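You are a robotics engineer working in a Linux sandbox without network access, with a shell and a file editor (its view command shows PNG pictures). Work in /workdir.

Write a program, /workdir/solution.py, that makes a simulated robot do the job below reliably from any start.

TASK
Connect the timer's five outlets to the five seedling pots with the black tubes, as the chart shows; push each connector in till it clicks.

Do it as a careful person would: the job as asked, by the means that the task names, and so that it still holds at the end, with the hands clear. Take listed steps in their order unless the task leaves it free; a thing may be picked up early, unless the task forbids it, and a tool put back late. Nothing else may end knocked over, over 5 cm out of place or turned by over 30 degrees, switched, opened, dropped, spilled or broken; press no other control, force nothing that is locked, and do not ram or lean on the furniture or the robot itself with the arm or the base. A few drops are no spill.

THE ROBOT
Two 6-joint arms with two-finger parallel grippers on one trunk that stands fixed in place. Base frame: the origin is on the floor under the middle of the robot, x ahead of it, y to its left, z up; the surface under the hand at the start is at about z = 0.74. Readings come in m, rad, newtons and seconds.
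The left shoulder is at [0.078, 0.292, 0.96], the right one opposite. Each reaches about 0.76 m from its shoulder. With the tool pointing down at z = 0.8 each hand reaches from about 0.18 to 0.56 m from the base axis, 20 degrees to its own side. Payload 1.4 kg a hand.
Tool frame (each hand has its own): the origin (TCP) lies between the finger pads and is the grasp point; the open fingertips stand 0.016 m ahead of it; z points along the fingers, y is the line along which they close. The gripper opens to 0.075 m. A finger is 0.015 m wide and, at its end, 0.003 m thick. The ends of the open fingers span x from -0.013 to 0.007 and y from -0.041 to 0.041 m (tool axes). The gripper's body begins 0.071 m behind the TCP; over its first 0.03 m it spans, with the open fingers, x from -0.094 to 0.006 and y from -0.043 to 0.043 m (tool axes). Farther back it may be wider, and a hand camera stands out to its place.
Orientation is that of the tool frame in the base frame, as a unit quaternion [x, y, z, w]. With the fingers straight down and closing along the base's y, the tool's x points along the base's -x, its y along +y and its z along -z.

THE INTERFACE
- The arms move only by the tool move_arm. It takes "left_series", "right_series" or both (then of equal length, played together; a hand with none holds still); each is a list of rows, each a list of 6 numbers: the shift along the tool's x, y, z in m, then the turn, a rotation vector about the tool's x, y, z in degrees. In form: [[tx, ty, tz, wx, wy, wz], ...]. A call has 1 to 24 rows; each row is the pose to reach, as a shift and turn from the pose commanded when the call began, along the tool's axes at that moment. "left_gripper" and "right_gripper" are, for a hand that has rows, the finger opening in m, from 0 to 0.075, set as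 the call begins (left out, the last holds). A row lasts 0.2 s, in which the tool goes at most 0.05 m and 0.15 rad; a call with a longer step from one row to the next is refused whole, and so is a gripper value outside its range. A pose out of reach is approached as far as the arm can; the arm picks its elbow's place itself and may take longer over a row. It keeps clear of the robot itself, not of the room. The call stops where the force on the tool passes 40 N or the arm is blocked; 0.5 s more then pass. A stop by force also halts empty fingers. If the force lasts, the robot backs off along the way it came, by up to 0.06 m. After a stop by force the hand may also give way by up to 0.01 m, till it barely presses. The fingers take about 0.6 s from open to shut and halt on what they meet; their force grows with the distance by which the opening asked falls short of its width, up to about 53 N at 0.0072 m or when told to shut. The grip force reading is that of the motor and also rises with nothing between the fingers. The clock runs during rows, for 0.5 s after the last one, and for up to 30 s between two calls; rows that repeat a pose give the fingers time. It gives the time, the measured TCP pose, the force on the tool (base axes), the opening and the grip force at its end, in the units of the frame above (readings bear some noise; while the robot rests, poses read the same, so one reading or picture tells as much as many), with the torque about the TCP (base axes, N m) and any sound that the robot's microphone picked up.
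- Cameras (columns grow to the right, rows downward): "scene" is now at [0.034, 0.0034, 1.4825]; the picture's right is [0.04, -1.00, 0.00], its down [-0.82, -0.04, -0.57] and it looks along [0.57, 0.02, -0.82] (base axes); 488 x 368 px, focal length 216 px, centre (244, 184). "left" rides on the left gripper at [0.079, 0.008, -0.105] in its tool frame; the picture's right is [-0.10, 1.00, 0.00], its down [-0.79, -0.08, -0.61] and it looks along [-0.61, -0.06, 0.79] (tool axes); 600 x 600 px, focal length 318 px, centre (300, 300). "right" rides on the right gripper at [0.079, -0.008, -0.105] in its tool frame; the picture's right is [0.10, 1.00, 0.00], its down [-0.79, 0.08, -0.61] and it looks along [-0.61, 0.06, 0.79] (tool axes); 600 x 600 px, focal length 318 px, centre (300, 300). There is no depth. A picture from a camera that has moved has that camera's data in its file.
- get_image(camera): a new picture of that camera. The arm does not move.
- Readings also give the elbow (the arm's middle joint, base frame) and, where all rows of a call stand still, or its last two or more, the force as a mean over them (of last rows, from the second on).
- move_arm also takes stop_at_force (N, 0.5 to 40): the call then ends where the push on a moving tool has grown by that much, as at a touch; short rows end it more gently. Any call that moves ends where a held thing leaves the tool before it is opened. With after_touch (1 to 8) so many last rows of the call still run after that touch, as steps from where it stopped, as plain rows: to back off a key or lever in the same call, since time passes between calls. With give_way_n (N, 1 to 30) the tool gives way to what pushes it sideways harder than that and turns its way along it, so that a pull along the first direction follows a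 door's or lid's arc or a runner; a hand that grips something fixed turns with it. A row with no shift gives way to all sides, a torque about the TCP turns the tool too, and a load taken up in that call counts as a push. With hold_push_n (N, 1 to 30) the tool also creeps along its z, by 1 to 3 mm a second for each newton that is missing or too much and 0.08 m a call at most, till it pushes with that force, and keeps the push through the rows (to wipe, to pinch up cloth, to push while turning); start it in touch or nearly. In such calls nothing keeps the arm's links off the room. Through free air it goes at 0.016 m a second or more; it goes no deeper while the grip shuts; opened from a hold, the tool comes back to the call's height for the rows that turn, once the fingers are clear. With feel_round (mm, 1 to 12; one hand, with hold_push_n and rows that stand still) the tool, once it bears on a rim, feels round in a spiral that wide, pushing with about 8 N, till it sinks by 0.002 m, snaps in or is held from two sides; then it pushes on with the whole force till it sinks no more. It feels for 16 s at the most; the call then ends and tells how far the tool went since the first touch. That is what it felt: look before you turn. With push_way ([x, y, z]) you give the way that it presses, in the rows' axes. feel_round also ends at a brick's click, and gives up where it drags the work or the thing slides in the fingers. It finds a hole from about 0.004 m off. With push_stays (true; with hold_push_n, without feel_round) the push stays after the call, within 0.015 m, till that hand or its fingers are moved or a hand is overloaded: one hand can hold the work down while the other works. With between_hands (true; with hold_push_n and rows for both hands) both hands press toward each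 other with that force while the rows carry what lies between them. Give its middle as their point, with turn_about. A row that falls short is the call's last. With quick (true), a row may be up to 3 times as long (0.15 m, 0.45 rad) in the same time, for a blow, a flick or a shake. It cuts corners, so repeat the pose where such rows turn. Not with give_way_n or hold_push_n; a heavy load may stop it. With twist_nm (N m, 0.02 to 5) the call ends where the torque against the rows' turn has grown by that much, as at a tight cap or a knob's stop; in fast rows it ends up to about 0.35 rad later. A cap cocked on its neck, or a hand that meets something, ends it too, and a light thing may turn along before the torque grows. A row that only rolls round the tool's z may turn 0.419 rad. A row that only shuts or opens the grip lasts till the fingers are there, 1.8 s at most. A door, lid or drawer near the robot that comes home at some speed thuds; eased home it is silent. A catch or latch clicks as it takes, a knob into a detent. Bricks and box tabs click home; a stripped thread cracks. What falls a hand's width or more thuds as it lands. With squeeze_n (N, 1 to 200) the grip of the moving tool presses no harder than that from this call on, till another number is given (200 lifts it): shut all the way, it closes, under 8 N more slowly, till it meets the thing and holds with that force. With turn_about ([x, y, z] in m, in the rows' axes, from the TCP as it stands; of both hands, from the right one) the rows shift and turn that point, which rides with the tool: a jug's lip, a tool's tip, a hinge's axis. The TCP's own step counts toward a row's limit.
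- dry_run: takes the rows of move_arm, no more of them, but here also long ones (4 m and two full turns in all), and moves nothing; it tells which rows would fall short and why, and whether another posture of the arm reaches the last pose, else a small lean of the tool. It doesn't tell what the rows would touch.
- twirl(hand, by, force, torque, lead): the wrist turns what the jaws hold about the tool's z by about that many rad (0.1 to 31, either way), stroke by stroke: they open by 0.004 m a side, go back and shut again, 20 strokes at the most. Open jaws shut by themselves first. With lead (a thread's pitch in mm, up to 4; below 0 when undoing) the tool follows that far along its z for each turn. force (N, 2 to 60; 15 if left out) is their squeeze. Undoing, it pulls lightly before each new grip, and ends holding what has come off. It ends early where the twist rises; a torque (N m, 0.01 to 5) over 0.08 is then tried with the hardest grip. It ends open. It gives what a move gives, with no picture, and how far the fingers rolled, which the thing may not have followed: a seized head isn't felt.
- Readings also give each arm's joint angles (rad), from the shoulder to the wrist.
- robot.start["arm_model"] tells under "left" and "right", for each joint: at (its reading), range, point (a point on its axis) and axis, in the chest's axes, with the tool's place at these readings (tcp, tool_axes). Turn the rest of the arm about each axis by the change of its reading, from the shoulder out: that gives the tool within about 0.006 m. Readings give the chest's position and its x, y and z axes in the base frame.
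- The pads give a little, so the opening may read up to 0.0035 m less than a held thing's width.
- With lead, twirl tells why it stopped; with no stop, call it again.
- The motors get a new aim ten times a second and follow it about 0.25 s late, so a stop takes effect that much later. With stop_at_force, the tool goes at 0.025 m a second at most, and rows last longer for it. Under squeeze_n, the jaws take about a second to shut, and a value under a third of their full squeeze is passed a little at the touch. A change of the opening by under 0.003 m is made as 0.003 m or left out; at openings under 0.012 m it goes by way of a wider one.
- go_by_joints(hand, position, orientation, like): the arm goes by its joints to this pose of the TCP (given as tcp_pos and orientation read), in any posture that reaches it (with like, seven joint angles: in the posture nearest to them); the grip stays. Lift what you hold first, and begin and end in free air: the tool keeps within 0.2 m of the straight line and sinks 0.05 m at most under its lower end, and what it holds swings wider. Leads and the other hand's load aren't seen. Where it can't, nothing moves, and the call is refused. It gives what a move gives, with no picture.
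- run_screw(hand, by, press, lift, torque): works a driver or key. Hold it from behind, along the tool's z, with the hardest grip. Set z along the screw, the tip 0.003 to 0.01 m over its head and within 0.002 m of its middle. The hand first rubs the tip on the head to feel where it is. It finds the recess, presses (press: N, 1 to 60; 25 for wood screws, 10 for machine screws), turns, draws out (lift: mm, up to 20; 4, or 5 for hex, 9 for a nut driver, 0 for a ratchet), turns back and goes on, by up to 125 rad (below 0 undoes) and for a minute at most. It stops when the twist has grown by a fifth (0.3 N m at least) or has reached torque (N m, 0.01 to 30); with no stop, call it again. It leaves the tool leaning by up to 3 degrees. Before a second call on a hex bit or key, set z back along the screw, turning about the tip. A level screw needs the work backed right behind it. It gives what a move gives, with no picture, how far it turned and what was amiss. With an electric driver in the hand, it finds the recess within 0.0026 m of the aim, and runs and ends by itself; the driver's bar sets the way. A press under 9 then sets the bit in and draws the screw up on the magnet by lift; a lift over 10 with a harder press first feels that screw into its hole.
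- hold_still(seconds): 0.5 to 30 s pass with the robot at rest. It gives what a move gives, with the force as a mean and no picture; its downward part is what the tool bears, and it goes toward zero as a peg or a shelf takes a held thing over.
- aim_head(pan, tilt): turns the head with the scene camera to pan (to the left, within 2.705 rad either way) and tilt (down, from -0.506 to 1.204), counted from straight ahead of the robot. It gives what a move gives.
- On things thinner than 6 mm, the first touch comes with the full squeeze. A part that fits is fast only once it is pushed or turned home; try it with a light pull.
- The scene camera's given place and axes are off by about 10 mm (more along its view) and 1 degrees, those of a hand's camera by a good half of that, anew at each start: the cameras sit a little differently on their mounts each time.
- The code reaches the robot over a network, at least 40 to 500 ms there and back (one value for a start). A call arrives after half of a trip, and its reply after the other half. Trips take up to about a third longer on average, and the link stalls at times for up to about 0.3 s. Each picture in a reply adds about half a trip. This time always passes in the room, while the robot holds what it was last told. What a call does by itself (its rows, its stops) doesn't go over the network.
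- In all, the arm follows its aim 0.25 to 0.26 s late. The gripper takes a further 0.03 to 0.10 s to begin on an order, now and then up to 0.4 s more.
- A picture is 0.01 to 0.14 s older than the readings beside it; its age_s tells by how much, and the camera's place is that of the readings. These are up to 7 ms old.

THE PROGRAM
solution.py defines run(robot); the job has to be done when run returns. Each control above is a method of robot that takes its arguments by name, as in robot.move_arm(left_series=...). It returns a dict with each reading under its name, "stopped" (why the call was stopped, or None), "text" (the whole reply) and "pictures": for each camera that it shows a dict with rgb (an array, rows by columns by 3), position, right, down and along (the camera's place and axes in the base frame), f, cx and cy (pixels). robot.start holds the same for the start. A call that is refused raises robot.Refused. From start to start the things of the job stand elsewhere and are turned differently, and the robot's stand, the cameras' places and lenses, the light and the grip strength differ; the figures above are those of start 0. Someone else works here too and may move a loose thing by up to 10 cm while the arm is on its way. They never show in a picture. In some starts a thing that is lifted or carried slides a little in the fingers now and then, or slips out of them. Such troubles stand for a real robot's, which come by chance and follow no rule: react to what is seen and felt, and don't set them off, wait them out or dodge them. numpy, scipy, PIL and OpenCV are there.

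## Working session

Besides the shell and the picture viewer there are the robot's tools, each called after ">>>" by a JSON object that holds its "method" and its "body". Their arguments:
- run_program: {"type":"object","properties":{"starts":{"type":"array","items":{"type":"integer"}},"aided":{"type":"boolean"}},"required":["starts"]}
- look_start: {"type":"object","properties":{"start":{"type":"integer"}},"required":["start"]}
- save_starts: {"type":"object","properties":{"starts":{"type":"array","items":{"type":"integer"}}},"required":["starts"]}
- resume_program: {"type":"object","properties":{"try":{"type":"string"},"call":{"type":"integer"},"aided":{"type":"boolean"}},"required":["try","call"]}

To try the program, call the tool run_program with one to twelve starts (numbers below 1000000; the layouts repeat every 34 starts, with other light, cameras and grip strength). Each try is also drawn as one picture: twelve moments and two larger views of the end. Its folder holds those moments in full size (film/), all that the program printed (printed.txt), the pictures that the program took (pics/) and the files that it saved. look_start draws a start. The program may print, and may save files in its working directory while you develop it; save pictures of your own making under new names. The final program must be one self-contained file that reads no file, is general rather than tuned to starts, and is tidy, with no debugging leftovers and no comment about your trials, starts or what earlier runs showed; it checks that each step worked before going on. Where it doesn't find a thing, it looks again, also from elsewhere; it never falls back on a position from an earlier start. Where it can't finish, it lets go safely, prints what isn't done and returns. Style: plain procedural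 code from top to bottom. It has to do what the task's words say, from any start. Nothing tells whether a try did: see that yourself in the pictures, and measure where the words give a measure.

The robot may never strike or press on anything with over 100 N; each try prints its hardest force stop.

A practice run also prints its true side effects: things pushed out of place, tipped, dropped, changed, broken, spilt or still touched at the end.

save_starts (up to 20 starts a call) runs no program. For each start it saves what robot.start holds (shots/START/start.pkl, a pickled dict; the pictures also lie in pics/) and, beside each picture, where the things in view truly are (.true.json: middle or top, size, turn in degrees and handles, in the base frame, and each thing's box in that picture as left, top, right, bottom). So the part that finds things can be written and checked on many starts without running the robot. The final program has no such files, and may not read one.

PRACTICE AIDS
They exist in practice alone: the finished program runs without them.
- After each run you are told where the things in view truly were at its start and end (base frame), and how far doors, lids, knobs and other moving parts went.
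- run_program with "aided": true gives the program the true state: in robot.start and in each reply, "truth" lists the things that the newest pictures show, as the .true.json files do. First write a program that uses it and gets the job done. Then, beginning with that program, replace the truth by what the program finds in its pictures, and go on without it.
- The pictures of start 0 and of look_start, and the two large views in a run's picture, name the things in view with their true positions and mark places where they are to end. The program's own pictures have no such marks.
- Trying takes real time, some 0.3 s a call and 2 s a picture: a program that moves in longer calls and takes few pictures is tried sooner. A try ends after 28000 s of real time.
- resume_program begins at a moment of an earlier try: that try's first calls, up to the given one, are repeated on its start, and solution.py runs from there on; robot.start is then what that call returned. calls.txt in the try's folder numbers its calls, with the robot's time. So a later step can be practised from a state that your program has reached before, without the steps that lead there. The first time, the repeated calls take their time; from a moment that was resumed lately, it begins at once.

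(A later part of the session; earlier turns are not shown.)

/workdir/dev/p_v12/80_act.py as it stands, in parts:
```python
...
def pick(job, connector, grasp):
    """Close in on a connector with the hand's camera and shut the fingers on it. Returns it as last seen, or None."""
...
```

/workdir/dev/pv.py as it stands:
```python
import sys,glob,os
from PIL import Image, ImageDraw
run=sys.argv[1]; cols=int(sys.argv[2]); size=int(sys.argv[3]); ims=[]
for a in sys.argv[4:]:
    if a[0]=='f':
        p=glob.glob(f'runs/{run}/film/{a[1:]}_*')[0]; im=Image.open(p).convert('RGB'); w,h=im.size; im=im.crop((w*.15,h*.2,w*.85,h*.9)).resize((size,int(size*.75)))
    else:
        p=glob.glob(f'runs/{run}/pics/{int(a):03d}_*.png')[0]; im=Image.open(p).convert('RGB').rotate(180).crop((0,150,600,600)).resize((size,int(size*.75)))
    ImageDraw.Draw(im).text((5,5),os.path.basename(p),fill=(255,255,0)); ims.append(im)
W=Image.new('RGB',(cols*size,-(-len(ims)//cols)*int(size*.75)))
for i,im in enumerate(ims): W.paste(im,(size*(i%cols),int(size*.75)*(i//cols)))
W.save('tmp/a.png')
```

View /workdir/tmp/b.png

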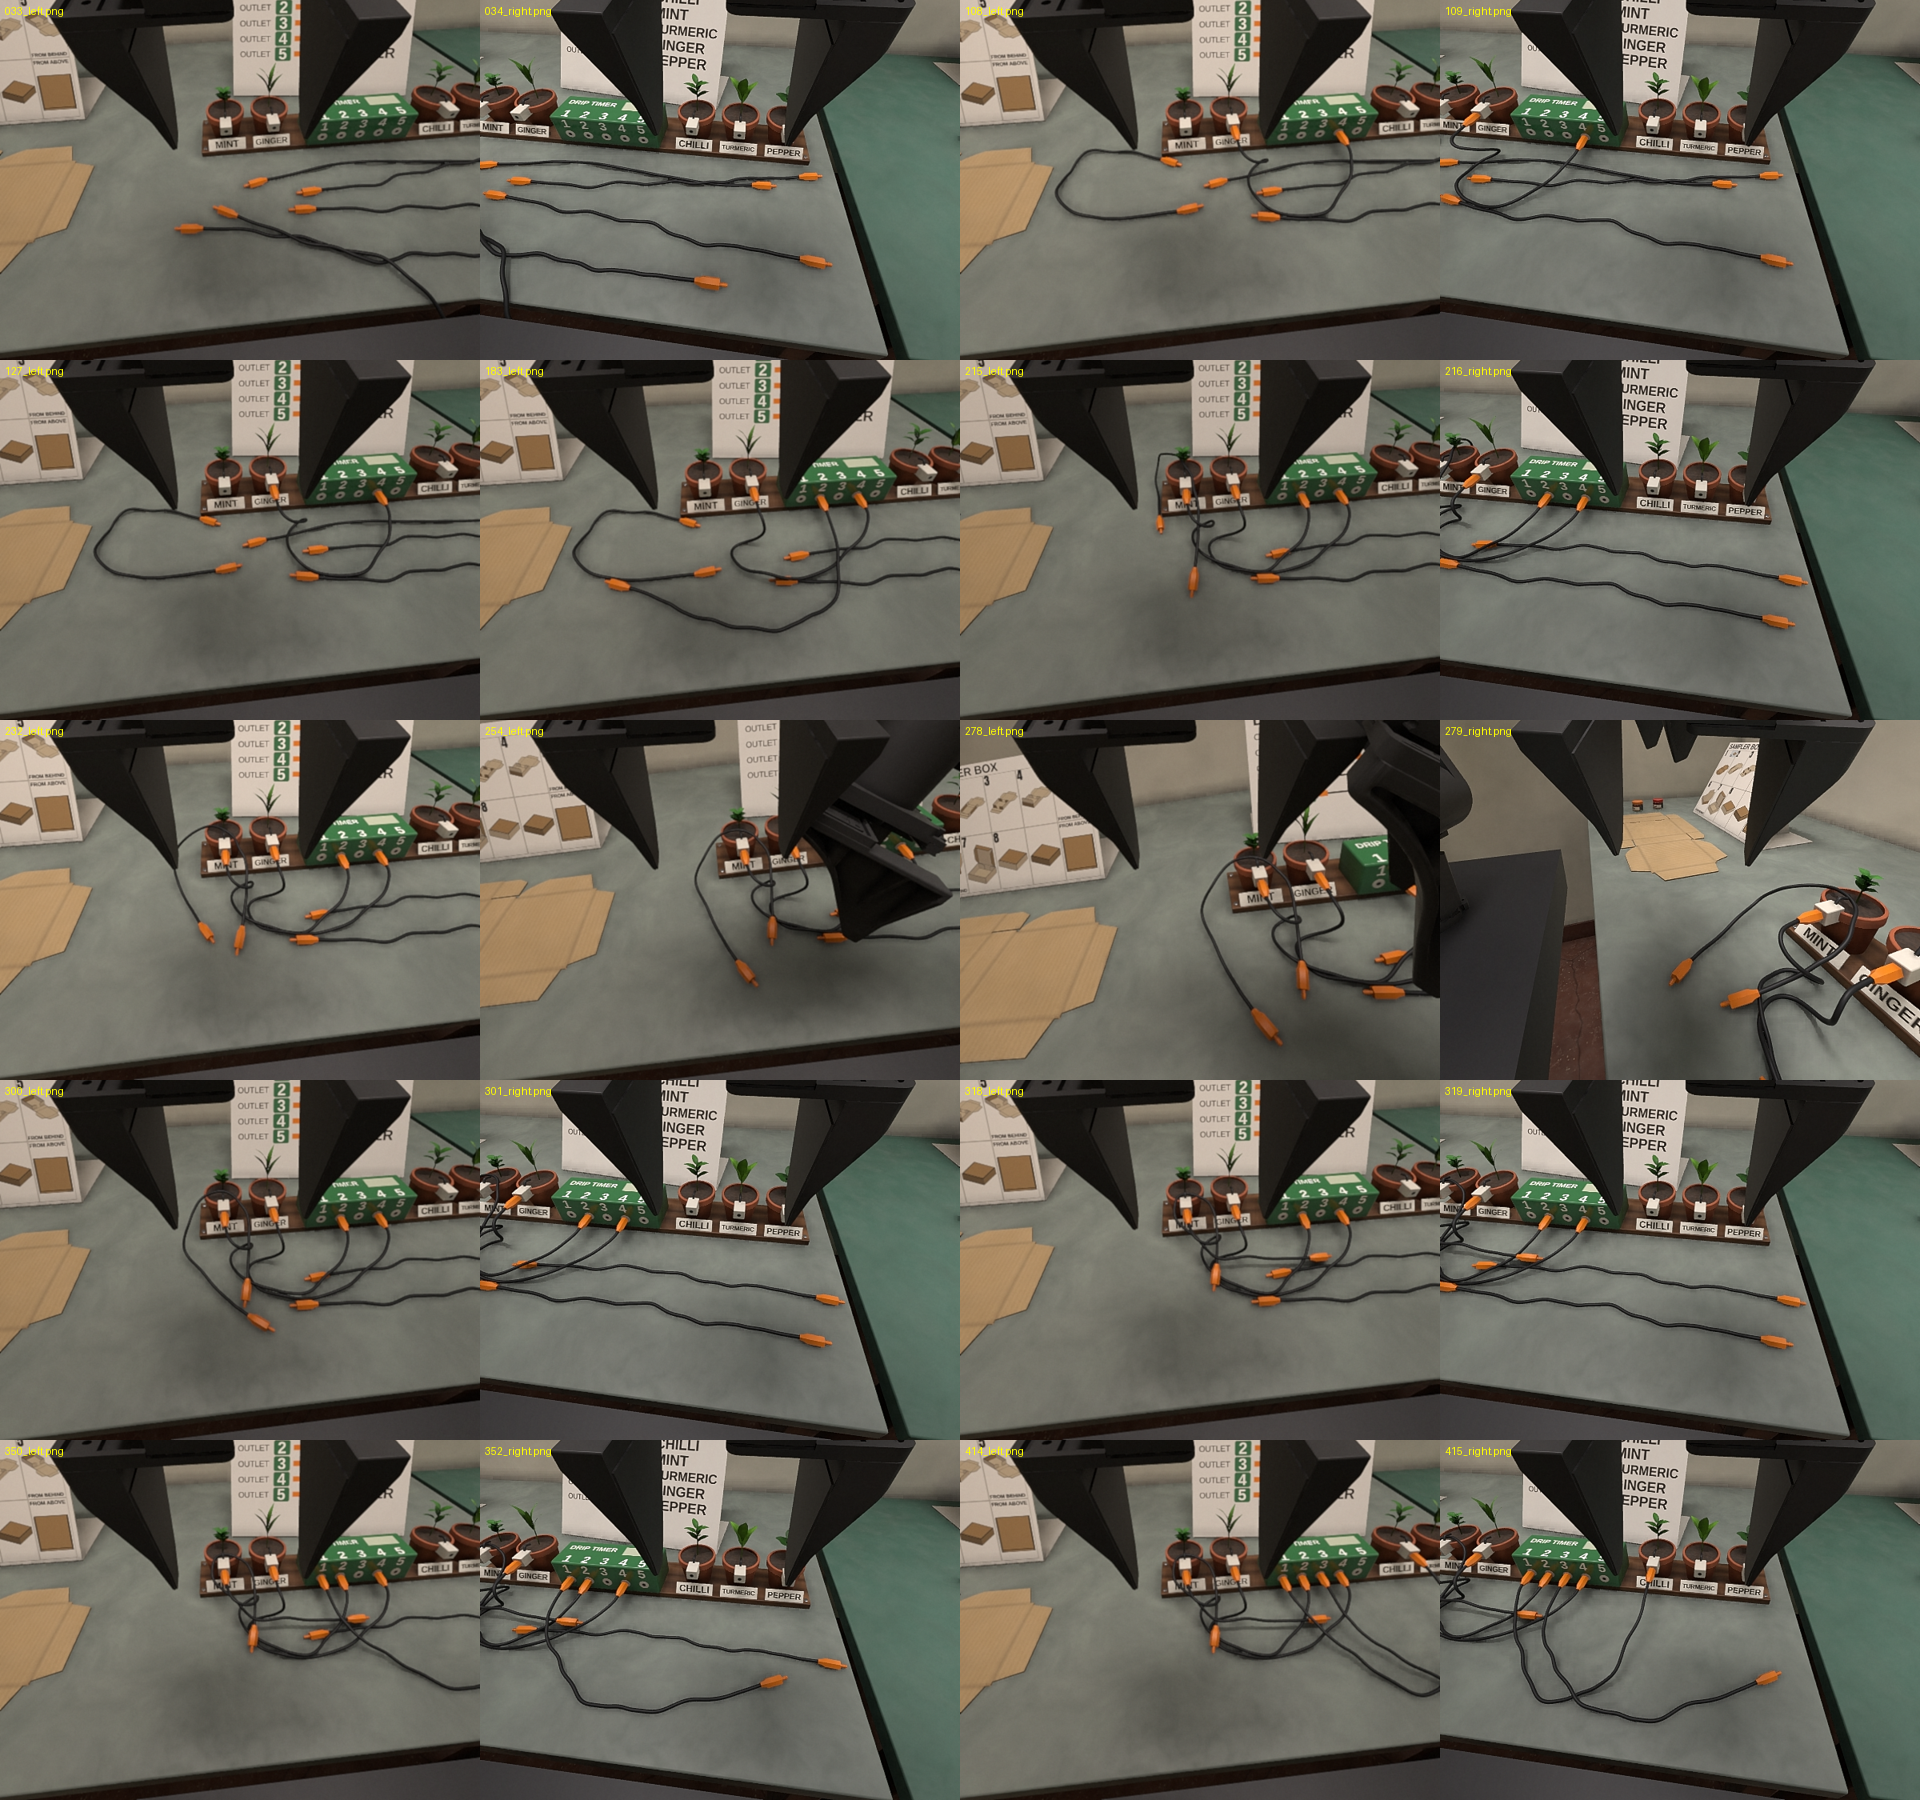

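View /workdir/tmp/c.png

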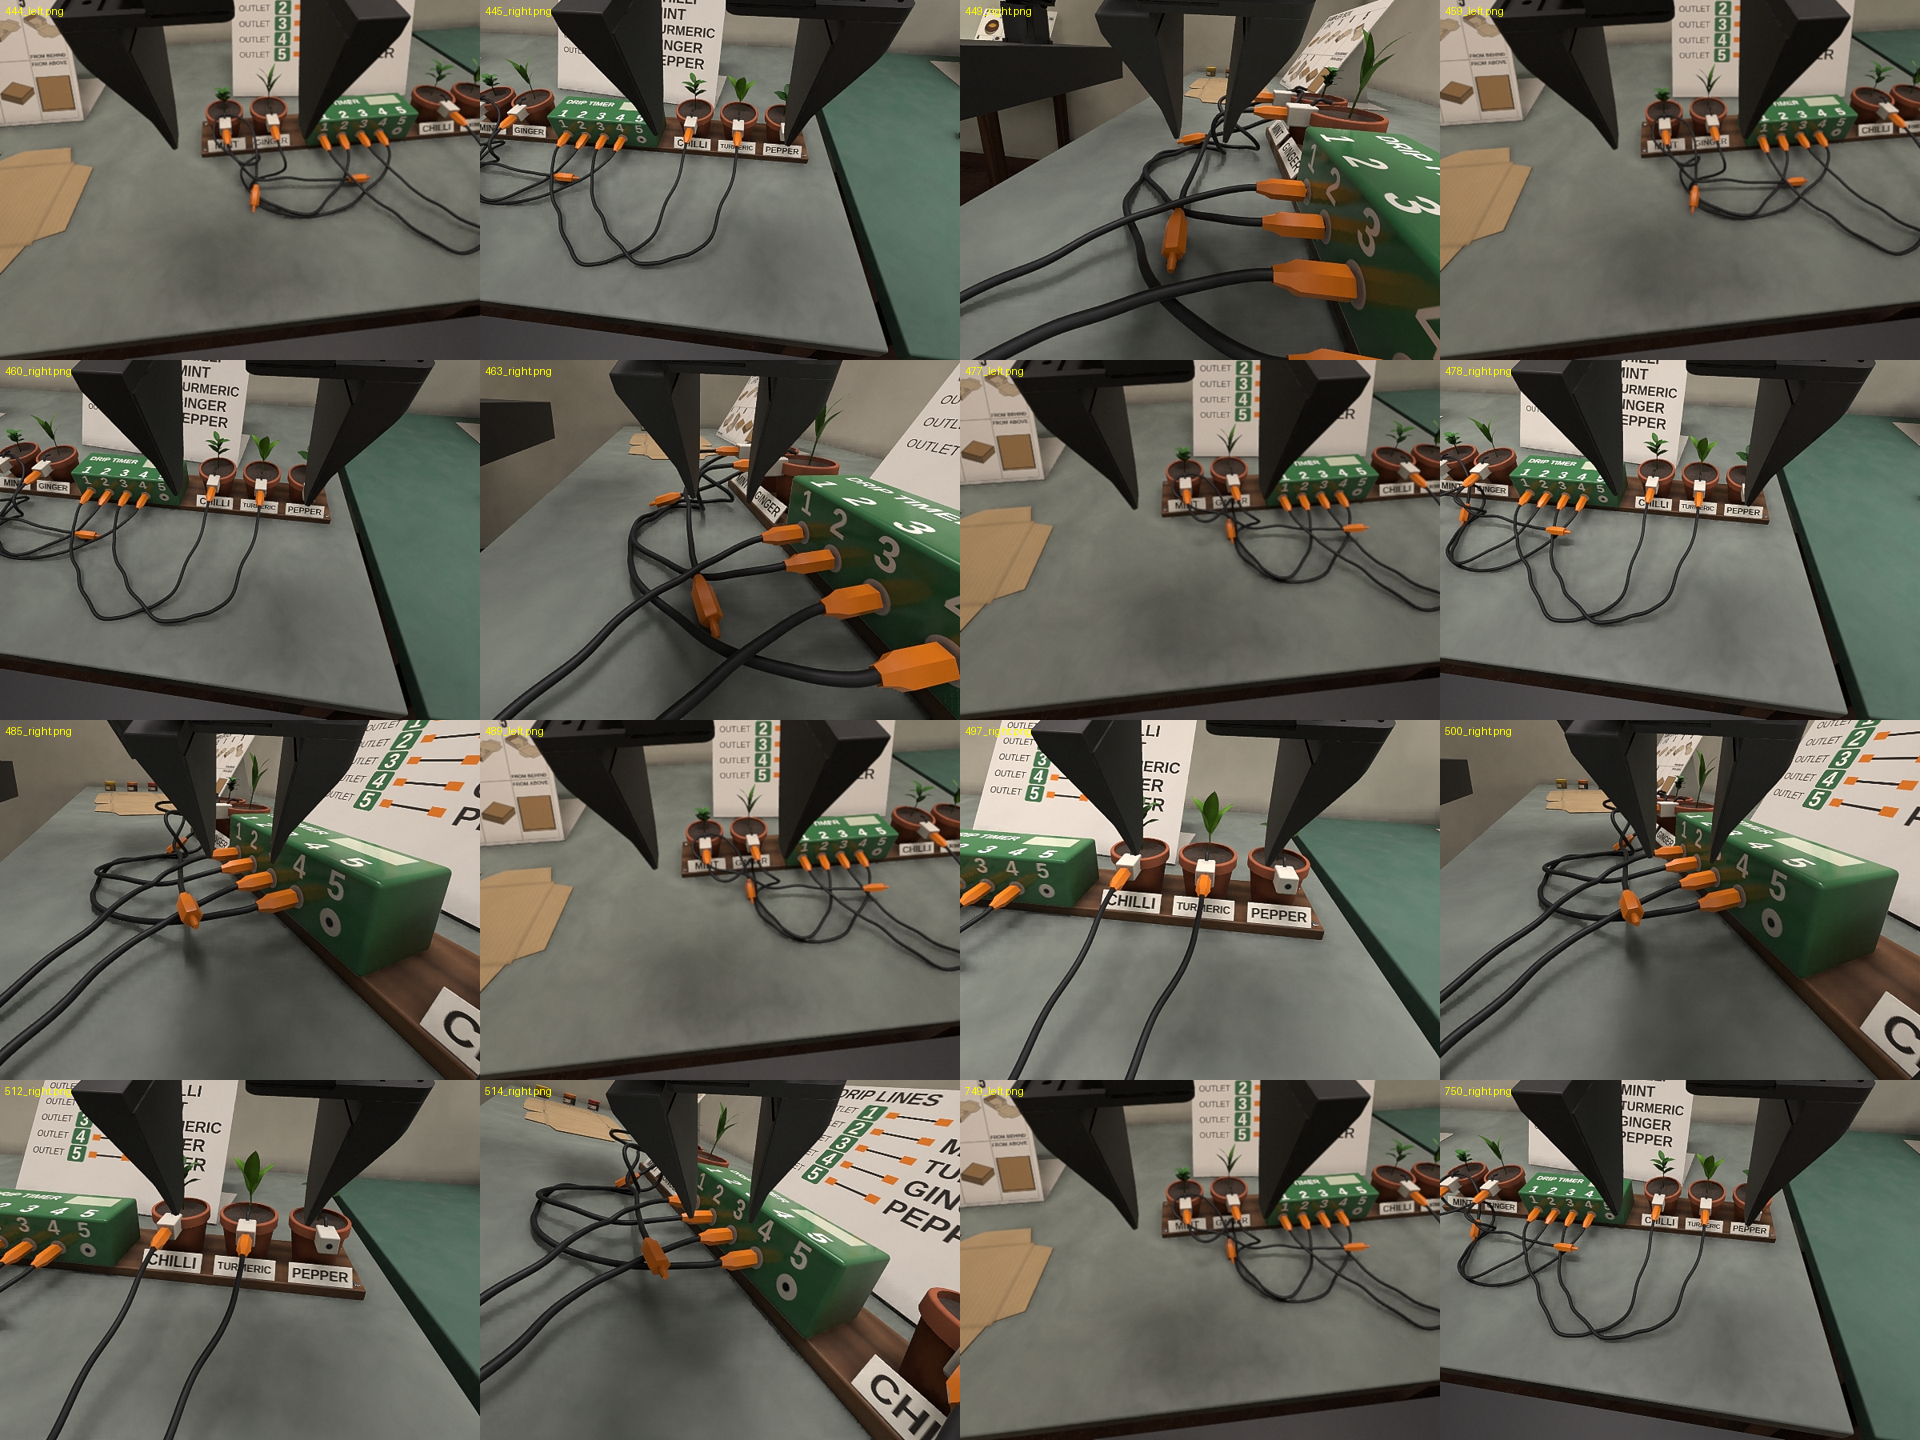

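```bash
cd /workdir; head -40 runs/046_start264/log.txt | cut -c1-260; ls -d runs/04[0-6]_* runs/03[5-9]_* | sed 's/runs\///' | tr '\n' ' '; ls runs/*/log.txt | cut -d_ -f1 | uniq -c | tail -14; nproc; grep -n "#D" dev/p/70_plan.py dev/p/80_act.py dev/p/9*.py | cut -c1-220
```

```text
   moved left call 1 t 1.0 err [ 0.2  0.6 -0.1] surprise [ 1.  4. -6.  3.  1. -4.] [-1 -1  1 -1 -1 -1]
   moved right call 1 t 1.0 err [-0.5 -0.5  0.4] surprise [-1. -0. -1.  2.  2.  0.] [-1 -1  1 -1 -1 -1]
board score 0.61712813 0.502 0.03199999999999992
   moved left call 4 t 5.2 err [-1.4 -0.5 -0.8] surprise [5. 3. 0. 5. 2. 5.] [ 1  1 -1 -1  1  1]
   holes left call 5 [0, 1, 2, 3, 4, 5, 6, 7] of 14 dots
   absorbed 8 points, rms px 0.04 local [-0.  -0.  -0.  -0.2 -0.   0.1]
   moved left call 6 t 7.2 err [ 0.4 -0.2 -0.2] surprise [-2. -2.  5. -8. -2. -1.] [ 1  1 -1 -1  1 -1]
   holes left call 7 [0, 1, 2, 3, 4, 6, 7, 8, 9] of 10 dots
   absorbed 9 points, rms px 0.04 local [-0.1 -0.2 -0.2  1.2 -0.  -1.2]
   moved left call 8 t 10.0 err [-0.2  1.3 -0.1] surprise [-3. -1.  0.  1.  1. -3.] [-1 -1 -1  1  1  1]
   holes left call 9 [0, 1, 5, 6] of 9 dots
   absorbed 4 points, rms px 0.09 local [ 0.   0.1  0.3  0.1 -0.2 -0.7]
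   moved left call 10 t 12.8 err [-1.3 -0.4 -2.2] surprise [-2.  2.  5. -3. -6. -0.] [-1  1  1 -1 -1 -1]
   holes left call 11 [0, 1, 2, 3, 4, 5, 6] of 21 dots
   absorbed 7 points, rms px 0.06 local [-0.1 -0.4  0.5 -0.5 -0.2 -0.7]
   moved left call 12 t 15.3 err [-0.3  0.8 -1.2] surprise [-3. -1.  5. -2. -6. -2.] [ 1  1 -1  1  1  1]
   holes left call 13 [] of 3 dots
   tips [214.4215 266.     399.1505 250.25  ] [216.9453 270.4708 396.0506 256.3186]
   absorbed 2 points, rms px 0.14 local [ 0. -0.  0.  0. -0. -0.]
   moved left call 14 t 18.6 err [ 0.3  0.4 -0.6] surprise [ 4.  5. -2.  1.  8.  5.] [-1  1 -1  1  1 -1]
   moved right call 15 t 21.6 err [-0.3  0.3 -0.7] surprise [ 2.  2.  0. -1. -2. -1.] [ 1  1 -1 -1  1  1]
   holes right call 16 [0, 1, 2, 3, 4, 6, 7, 8, 9] of 11 dots
   absorbed 9 points, rms px 0.07 local [-0.  -0.  -0.   0.  -0.3  0. ]
   moved right call 17 t 23.6 err [-0.6 -0.8  1.4] surprise [-1. -5. -0.  7. -3. -1.] [ 1  1 -1 -1  1 -1]
   holes right call 18 [0, 1, 2, 3, 4, 5, 6, 7] of 14 dots
   absorbed 8 points, rms px 0.07 local [-0.4 -0.  -0.1 -1.4 -0.1  0.1]
   moved right call 19 t 26.4 err [-0.3 -2.7 -3.1] surprise [-1.  5.  7. -3.  8.  4.] [-1 -1  1  1  1  1]
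   holes right call 20 [3, 4, 7, 8] of 9 dots
   absorbed 4 points, rms px 0.09 local [-0.2 -0.   0.1  0.5 -0.   0.3]
   moved right call 21 t 29.2 err [ 0.6 -0.5  1.4] surprise [-1. -5.  2. -1. -3.  0.] [-1 -1  1 -1 -1 -1]
   holes right call 22 [0, 1, 2, 3, 4, 7, 8, 9] of 23 dots
   absorbed 8 points, rms px 0.05 local [-0.3  0.5  0.2  0.1  0.1  0.7]
   moved right call 23 t 31.9 err [-1.8  0.6 -1.7] surprise [ 3.  2. -0.  9. -3.  4.] [ 1  1 -1  1  1  1]
   holes right call 24 [6] of 3 dots
   tips [228.0878 249.25   402.2044 263.25  ] [231.1339 255.033  399.4915 269.1699]
   absorbed 2 points, rms px 0.16 local [ 0. -0.  0. -0. -0. -0.]
   moved right call 25 t 35.6 err [-1.5 -1.1 -1.2] surprise [-6. -2.  7. -5. -1. -2.] [-1  1 -1  1  1 -1]
CHART [7 5 8 6 9] [0.91 0.88 0.8  0.81 0.91] [0.47 0.43 0.29 0.45 0.36]
LINES [(0, 7, 'left'), (3, 6, 'left'), (1, 5, 'left'), (2, 8, 'right'), (4, 9, 'right')] [0.5158 0.0408 0.7752 0.0095]
   moved left call 26 t 39.1 err [ 0.9  0.1 -0.3] surprise [-0.  4. -2. -2.  2.  2.] [ 1  1 -1 -1  1  1]
035_start58 036_start58 036_start60 036_start62 036_start63 036_start64 036_start66 037_start101 037_start68 037_start69 037_start70 037_start75 037_start80 037_start82 037_start87 037_start90 037_start93 037_start94 037_start95 038_start105 038_start106 038_start107 038_start108 038_start110 038_start111 038_start112 038_start113 038_start115 038_start117 038_start118 038_start119 039_start103 039_start109 039_start114 039_start120 039_start121 039_start122 039_start123 039_start125 039_start126 039_start128 039_start130 039_start133 040_start133 041_start133 042_start133 043_start136 043_start138 043_start140 043_start150 043_start153 043_start156 043_start158 043_start159 043_start161 043_start162 043_start163 043_start165 044_start205 044_start207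 044_start211 044_start213 044_start216 044_start219 044_start223 044_start225 044_start228 044_start230 044_start232 044_start236 045_start230 046_start239 046_start241 046_start244 046_start246 046_start258 046_start262 046_start264 046_start267 046_start273 046_start298 046_start332 046_start366       7 runs/032
      6 runs/033
      1 runs/034
      1 runs/035
      6 runs/036
     12 runs/037
     12 runs/038
     12 runs/039
      1 runs/040
      1 runs/041
      1 runs/042
     12 runs/043
      1 runs/045
     12 runs/046
2
dev/p/70_plan.py:130:    note('   urgent', [describe(job, c) for c in job.free if c.urgent])  #D
dev/p/70_plan.py:207:    note('   mate', describe(job, line.expected), sorted((round(float(cost(c)), 3), describe(job, c)) for c in candidates)[:3])  #D
dev/p/80_act.py:8:        note('   LOST', side)  #D
dev/p/80_act.py:28:    note('   CLOSE', hole, round(float(seated(job, view, hole)), 2))  #D
dev/p/80_act.py:44:    note('   seated', {hole: [round(seated(job, view, hole), 2) for view in job.above.values()] for hole in job.plugged})  #D
dev/p/80_act.py:52:    if LOG: pickle.dump(SimpleNamespace(**{**vars(job), 'robot': None, 'above': {s: SimpleNamespace(**{k: (a.astype(np.float16) if isinstance(a, np.ndarray) and a.size > 1e4 else a) for k, a in vars(v)
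dev/p/80_act.py:53:    note('SURVEY', len(job.free), 't', job.reading['time_s'], 'plugged', job.plugged, [describe(job, c) for c in job.free])  #D
dev/p/80_act.py:59:    note('PICK', describe(job, connector), side, grasp.twist, grasp.tilt, grasp.lean, 'call', job.calls)  #D
dev/p/80_act.py:69:        note('   hover', seen and (describe(job, seen), mm(seen.centre - connector.centre), round(seen.score, 2)), 'call', job.calls)  #D
dev/p/80_act.py:84:        note('   down', mm(hand_pose(job, side)[0] - position), job.reading[side + '_wrist_force'])  #D
dev/p/80_act.py:86:    note('   grip', opening, 'at', mm((hand_pose(job, side)[0] - position) @ connector_axes(connector.yaw)))  #D
dev/p/80_act.py:98:    note('   held ahead', mm(hold.ahead), 'aside', mm(aside), 'above', mm(above), 'score', round(score, 2), 'call', view.call)  #D
dev/p/80_act.py:133:    note('   lay down at', describe(job, spot))  #D
dev/p/80_act.py:176:    note('   HOIST')  #D
dev/p/80_act.py:187:    if neighbour: note('   PIN', describe(job, neighbour), bool(grasp))  #D
dev/p/80_act.py:222:    note('   TETHER', mm(reached), job.reading[side + '_wrist_force'], job.reading[side + '_opening'])  #D
dev/p/80_act.py:272:    note('   touch', mm(places[0]), 'level', mm(level))  #D
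dev/p/80_act.py:282:        note('   stroke', mm(goal[1:]), 'drag', round(drag, 1), 'side', round(sideways, 1), '->', mm(places[-1]))  #D
dev/p/80_act.py:304:    done = play(job, {side: path}, speed=0.03)  #D
dev/p/80_act.py:305:    note('   push', force, mm(nose_place(job, side, hole) - start), job.heard, job.reading[side + '_opening'], done)  #D
dev/p/80_act.py:306:    return done  #D
dev/p/80_act.py:361:        note('   pull', force, mm(nose_place(job, side, hole)), job.reading[side + '_opening'])  #D
dev/p/80_act.py:370:    note('INSERT', side, hole, 't', job.reading['time_s'], 'call', job.calls)  #D
dev/p/80_act.py:385:        note('   back', mm(nose_place(job, side, hole)))  #D
dev/p/80_act.py:405:    note('   arrived', arrived, mm(hand_pose(job, side)[0] - position))  #D
dev/p/80_act.py:409:    note('   grip', job.reading[side + '_opening'], 'at', mm(hand_pose(job, side)[0] - position))  #D
dev/p/80_act.py:419:    note('UNPLUG', side, hole, 'call', job.calls)  #D
dev/p/90_main.py:8:    note('LAND', side, outlet, describe(job, spot), mm(from_board(job, spot.foot)[1]), bool(line))  #D
dev/p/90_main.py:67:            note('PRESS', side, hole, 'call', job.calls)  #D
dev/p/90_main.py:89:        if job.reading['time_s'] > MAXTIME: raise GiveUp('time')  #D
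dev/p/90_main.py:90:        if begun and begun[0].outlet in FORCE: FORCE.remove(begun[0].outlet); begun[0].patience = 0  #D
dev/p/90_main.py:115:        note('LINES', [(l.outlet, l.socket, l.side) for l in job.lines], job.cal[:4])  #D
dev/p/90_main.py:124:    except Exception:  #D
dev/p/90_main.py:125:        note(traceback.format_exc()); print(traceback.format_exc()[-600:])  #D
dev/p/90_main.py:126:    print('plugged', len(job.plugged), 'time', job.reading['time_s'])  #D
dev/p/90_main.py:128:MAXTIME = 2600; FORCE = set()  #D
```

```bash
cd /workdir && python3 dev/pv.py 048_start427 4 480 37 46 56 74 112 186 194 200 ; cp tmp/a.png tmp/b.png; sed -n 578,620p solution.py
```

```text
    """The connectors that lie free in front of the board, or only those near an earlier sighting."""
    classify(view)
    if near is None:
        origin, shape, least = job.cal[:2] + [0.15, 0.62], (340, 860), 0.35
    else:
        origin, shape, least = near.centre[:2] + 0.075, (100, 100), 0.2
    for h in job.plugged:
        ends = project(view, on_board(job, HOLES[h] + [[0.004, 0, 0], [-0.03, 0, 0]])).round().astype(int)
        width = 0.02 * view.f / np.linalg.norm(on_board(job, HOLES[h]) - view.position)
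        cv2.line(view.weight, tuple(map(int, ends[0])), tuple(map(int, ends[1])), 0, int(width) + 2)
    found = []
    for _ in range(2):
        for centre, yaw in orange_bars(view, np.r_[origin, LYING_Z], shape, least):
            ray = view.position - centre
            x, y, _ = from_board(job, centre + np.outer([0, 0.06], ray / ray[2])).T
            column, row = np.clip(project(view, centre).round(), 0, 599).astype(int)
            if np.any((x > -0.002) & (np.abs(y + 0.045) < 0.355)) or view.weight[row, column] == 0:
                continue
            fits = [fit_connector(view, centre + shift * heading(way), way)
                    for way in (yaw, yaw + 180) for shift in (-0.002, 0.008)]
            fit = max(fits, key=lambda f: f.score - f.spill
                      - 0.2 * sample(view, view.lit, f, [-0.022, -0.025, -0.028], [0])
                      - (0.0008 * abs(wrap(f.yaw - near.yaw)) if near else 0))
            if fit.score > least and fit.spill < 0.5:
                beside = [sample(view, view.lit, fit, np.linspace(-0.014, 0.004, 7), [offset])
                          for offset in (-0.016, -0.012, 0, 0.012, 0.016)]
                fit.clutter = 2 * fit.spill + 1 - (min(beside) + np.mean(beside)) / 2
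                view.weight[fit.pixels[:, 1], fit.pixels[:, 0]] = 0
                found.append(fit)
    return found


def merge(sightings):
    """One entry for each connector, from the nearer and clearer view."""
    merged = []
    for new in sorted(sightings, key=lambda c: c.distance / c.score):
        if all(old.side == new.side or np.linalg.norm((old.centre - new.centre)[:2]) > 0.025 for old in merged):
            merged.append(new)
    return merged


# ---------------------------------------------------------------- reading the chart
```

View /workdir/tmp/b.png

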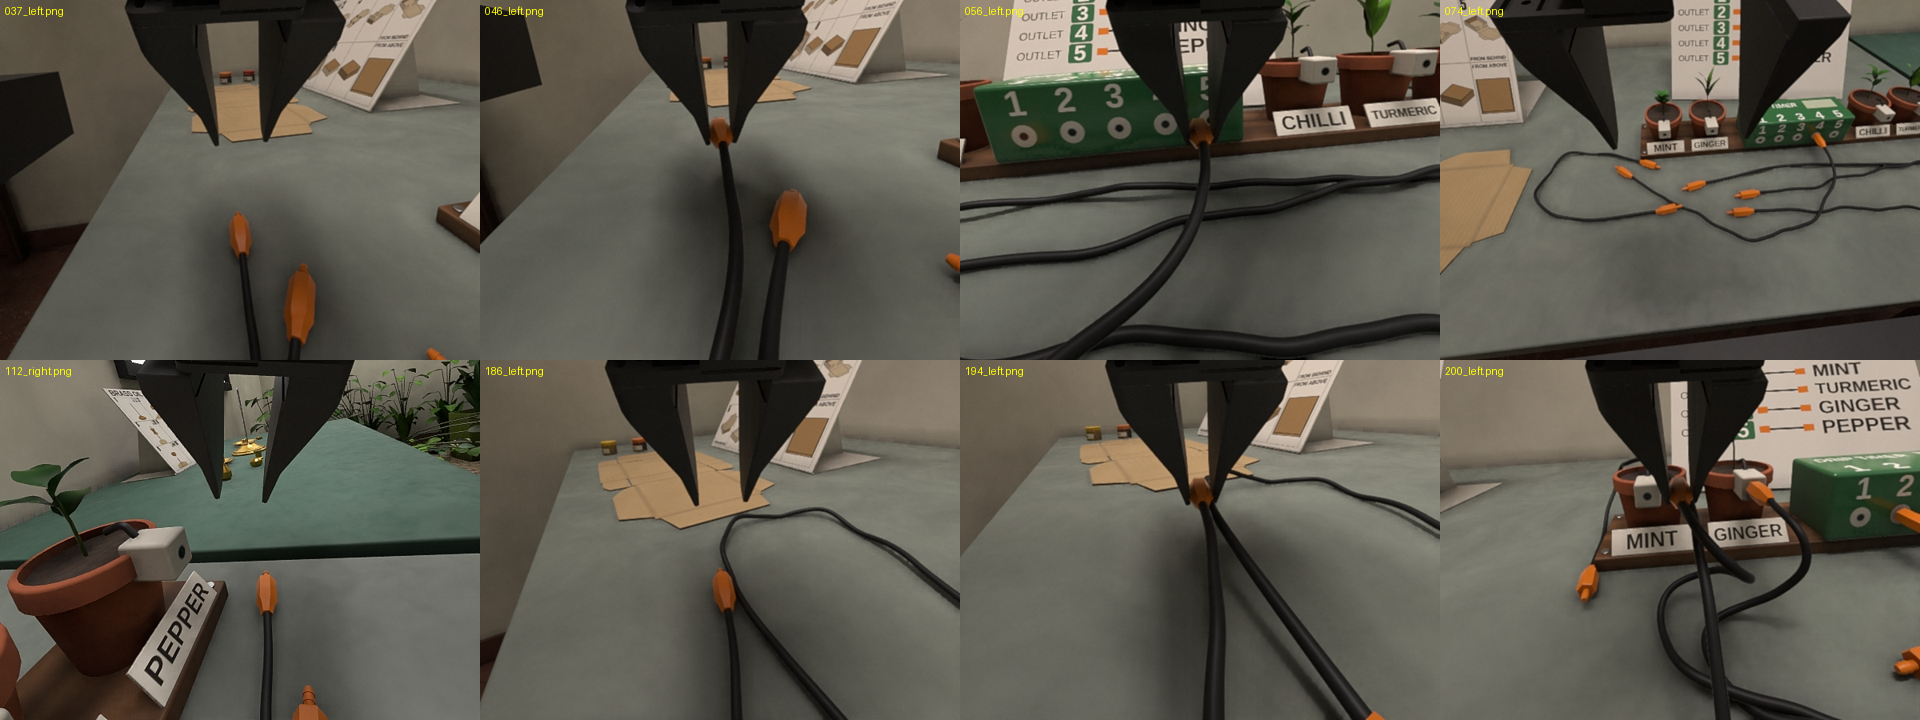

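```bash
cd /workdir && grep -E "SURVEY|PICK|LAND|PIN|HOIST" runs/046_start264/log.txt | head -8 | cut -c1-330; cat > dev/drag.py <<'E'
import re,glob,sys,numpy as np,pickle
from types import SimpleNamespace as N
from scipy.optimize import linear_sum_assignment as lsa
C=re.compile(r'\((-?\d+) (-?\d+) -?\d+ y(-?\d+) c([\d.]+)\)')
def cs(l): return [N(p=np.array([int(a),int(b)])/1000,yaw=int(y),c=float(c)) for a,b,y,c in C.findall(l)]
def wrap(d): return (d+180)%360-180
def mates(F):
    L=[c for c in F if c.yaw>0]; R=[c for c in F if c.yaw<=0]
    def mis(a,b):
        s=a.p-b.p; ch=np.degrees(np.arctan2(s[1],s[0]))
        return np.log1p(np.square([(np.linalg.norm(s)-.507)/.006,wrap(a.yaw-ch)/7,wrap(b.yaw+180-ch)/7])).sum()
    for c in F: c.m=None; c.mis=99
    M=np.reshape([mis(a,b) for a in L for b in R],(len(L),len(R)))
    for r,k in zip(*lsa(M)): L[r].m=R[k]; R[k].m=L[r]; L[r].mis=R[k].mis=M[r,k]
rows=[]
for f in sorted(glob.glob('runs/03[6-9]_*/log.txt')+glob.glob('runs/04[36]_*/log.txt')):
    last=None;pick=None;land=False;pin=False;ho=False
    for l in open(f):
        if l.startswith('SURVEY'):
            F=cs(l)
            if last and land and pick:
                mates(last); own=min(last,key=lambda c:np.linalg.norm(c.p-pick.p)); out=1 if own.yaw>0 else -1
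                for o in last:
                    if o is own or o.m is None or (o.yaw>0)!=(own.yaw>0): continue
                    mv=[min([np.linalg.norm(e.p-n.p) for n in F] or [9]) for e in (o,o.m)]
                    if own.m is None: g=np.array([np.nan]*2); off=np.nan
                    else:
                        ch=lambda e:(lambda E:E[np.argsort(E[:,1])].T)(np.array([e.p,e.m.p]))
                        (ox,oy),(x,y)=ch(own),ch(o)
                        sh=np.array([max(oy[0],y[0]),min(oy[1],y[1])])[::-out]
                        g=np.interp(sh,y,x)-np.interp(sh,oy,ox); off=out*(y-oy).mean()
                    rows.append(N(f=f[5:-8],t=t,g=g,off=off,mv=mv,pin=pin,ho=ho,x=o.p[0],mis=max(o.mis,own.mis)))
            last=F;pick=None;land=pin=ho=False;t=l.split()[3]
        elif l.startswith('PICK') and pick is None: pick=cs(l)[0]
        elif l.startswith('LAND'): land=True
        elif 'PIN' in l: pin=True
        elif 'HOIST' in l: ho=True
pickle.dump(rows,open('tmp/drag.pkl','wb'))
print(len(rows),len({(r.f,r.t) for r in rows}))
for r in rows:
    if max(r.mv)>0.05: print(r.f,r.t,'gaps',np.round(r.g*1000),'off',np.round(r.off*1000),'moved',np.round(np.array(r.mv)*1000),'x',r.x,'pin' if r.pin else '','hoist' if r.ho else '','mis %.1f'%r.mis)
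E
python3 dev/drag.py
```

```text
SURVEY 10 t 39.1 plugged set() ['(-200 177 -0 y95 c0.58)', '(-193 244 -0 y94 c0.05)', '(-165 -260 -0 y-82 c0.06)', '(-187 -328 -0 y-86 c0.03)', '(-140 -289 -0 y-90 c0.10)', '(-130 217 -0 y90 c0.12)', '(-82 265 -0 y90 c0.13)', '(-87 -241 -0 y-90 c0.09)', '(-47 -326 -0 y-91 c0.06)', '(-30 180 -0 y88 c0.10)']
PICK (-30 180 -0 y88 c0.10) left -15 36.0 -10 call 28
LAND left 0 (-110 -308 -0 y-75 c0.00) -347.6 True
SURVEY 9 t 111.4 plugged {0} ['(-200 177 -0 y95 c0.60)', '(-193 244 -0 y93 c0.06)', '(-166 -260 -0 y-81 c0.07)', '(-187 -328 -0 y-86 c0.03)', '(-139 -289 -0 y-90 c0.80)', '(-130 217 -0 y90 c0.13)', '(-118 -353 -0 y-78 c0.07)', '(-82 265 -0 y90 c0.13)', '(-87 -241 -0 y-89 c0.08)']
PICK (-118 -353 -0 y-78 c0.07) right 0 36.0 0 call 61
SURVEY 8 t 159.5 plugged {0, 7} ['(-200 177 -0 y94 c0.69)', '(-192 245 -0 y95 c0.07)', '(-167 -259 -0 y-78 c0.11)', '(-187 -329 -0 y-88 c0.05)', '(-129 218 -0 y83 c0.06)', '(-142 -280 -0 y-75 c0.09)', '(-81 265 -0 y89 c0.12)', '(-87 -241 -0 y-90 c0.09)']
PICK (-81 265 -0 y89 c0.12) left 0 36.0 0 call 89
LAND left 3 (-125 344 -0 y75 c0.00) 383.8 True
709 285
036_start60 42.5 gaps [-11. -24.] off -68.0 moved [82. 61.] x -0.2   mis 0.5
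036_start63 107.0 gaps [ 89. -13.] off -22.0 moved [47. 72.] x -0.106   mis 2.9
036_start64 345.4 gaps [45. 60.] off 156.0 moved [66. 72.] x -0.023   mis 1.9
037_start69 506.8 gaps [-21.  18.] off -61.0 moved [125. 149.] x -0.181   mis 3.0
037_start69 506.8 gaps [19. 66.] off -125.0 moved [ 72. 110.] x -0.147   mis 6.9
037_start87 44.3 gaps [nan nan] off nan moved [ 64. 143.] x -0.119  hoist mis 99.0
037_start94 41.8 gaps [-11. -24.] off -68.0 moved [82. 62.] x -0.2   mis 0.5
037_start95 289.7 gaps [-35.  26.] off -161.0 moved [96. 60.] x -0.169   mis 0.5
038_start105 43.1 gaps [-6. 44.] off -93.0 moved [77. 49.] x -0.088   mis 1.4
038_start107 430.9 gaps [ 13. -89.] off -60.0 moved [53. 33.] x -0.125   mis 1.6
038_start108 270.4 gaps [-54.  41.] off -91.0 moved [107.  61.] x -0.19   mis 3.9
038_start112 65.0 gaps [ -8. -35.] off -64.0 moved [52.  0.] x -0.113   mis 0.1
038_start112 65.0 gaps [ 39. -44.] off -118.0 moved [114.  49.] x -0.06   mis 0.9
038_start119 101.7 gaps [-53. -41.] off -53.0 moved [54. 42.] x -0.116   mis 6.6
039_start121 44.0 gaps [nan nan] off nan moved [ 57. 143.] x -0.119  hoist mis 99.0
039_start122 139.8 gaps [-45.  54.] off -130.0 moved [81. 77.] x -0.213   mis 1.1
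039_start123 39.7 gaps [-108.  -11.] off 82.0 moved [54. 69.] x -0.152   mis 0.0
039_start128 232.4 gaps [-11. -24.] off -68.0 moved [81. 64.] x -0.2   mis 0.7
039_start133 65.3 gaps [ 7. 21.] off -160.0 moved [130.  74.] x -0.064   mis 1.8
043_start138 63.3 gaps [ 17. -24.] off 73.0 moved [ 58. 125.] x -0.154   mis 2.0
043_start153 65.0 gaps [-59. -41.] off -50.0 moved [82. 83.] x -0.122   mis 6.1
043_start153 384.6 gaps [66. 94.] off 68.0 moved [511.   7.] x -0.124   mis 7.4
043_start153 384.6 gaps [ 64. -95.] off 44.0 moved [481.   4.] x -0.097   mis 7.4
043_start156 151.5 gaps [-46.  53.] off -130.0 moved [90. 77.] x -0.214   mis 0.9
043_start156 390.7 gaps [48.  6.] off -123.0 moved [112. 150.] x -0.13   mis 0.9
043_start161 70.2 gaps [-46.  21.] off -119.0 moved [ 64. 112.] x -0.098   mis 0.4
046_start241 45.5 gaps [-7. 44.] off -93.0 moved [81. 47.] x -0.088 pin  mis 1.7
046_start258 175.9 gaps [-46.  54.] off -129.0 moved [58.  1.] x -0.213 pin  mis 1.1
046_start298 223.6 gaps [-47. -52.] off -48.0 moved [57.  1.] x -0.129   mis 0.1
```

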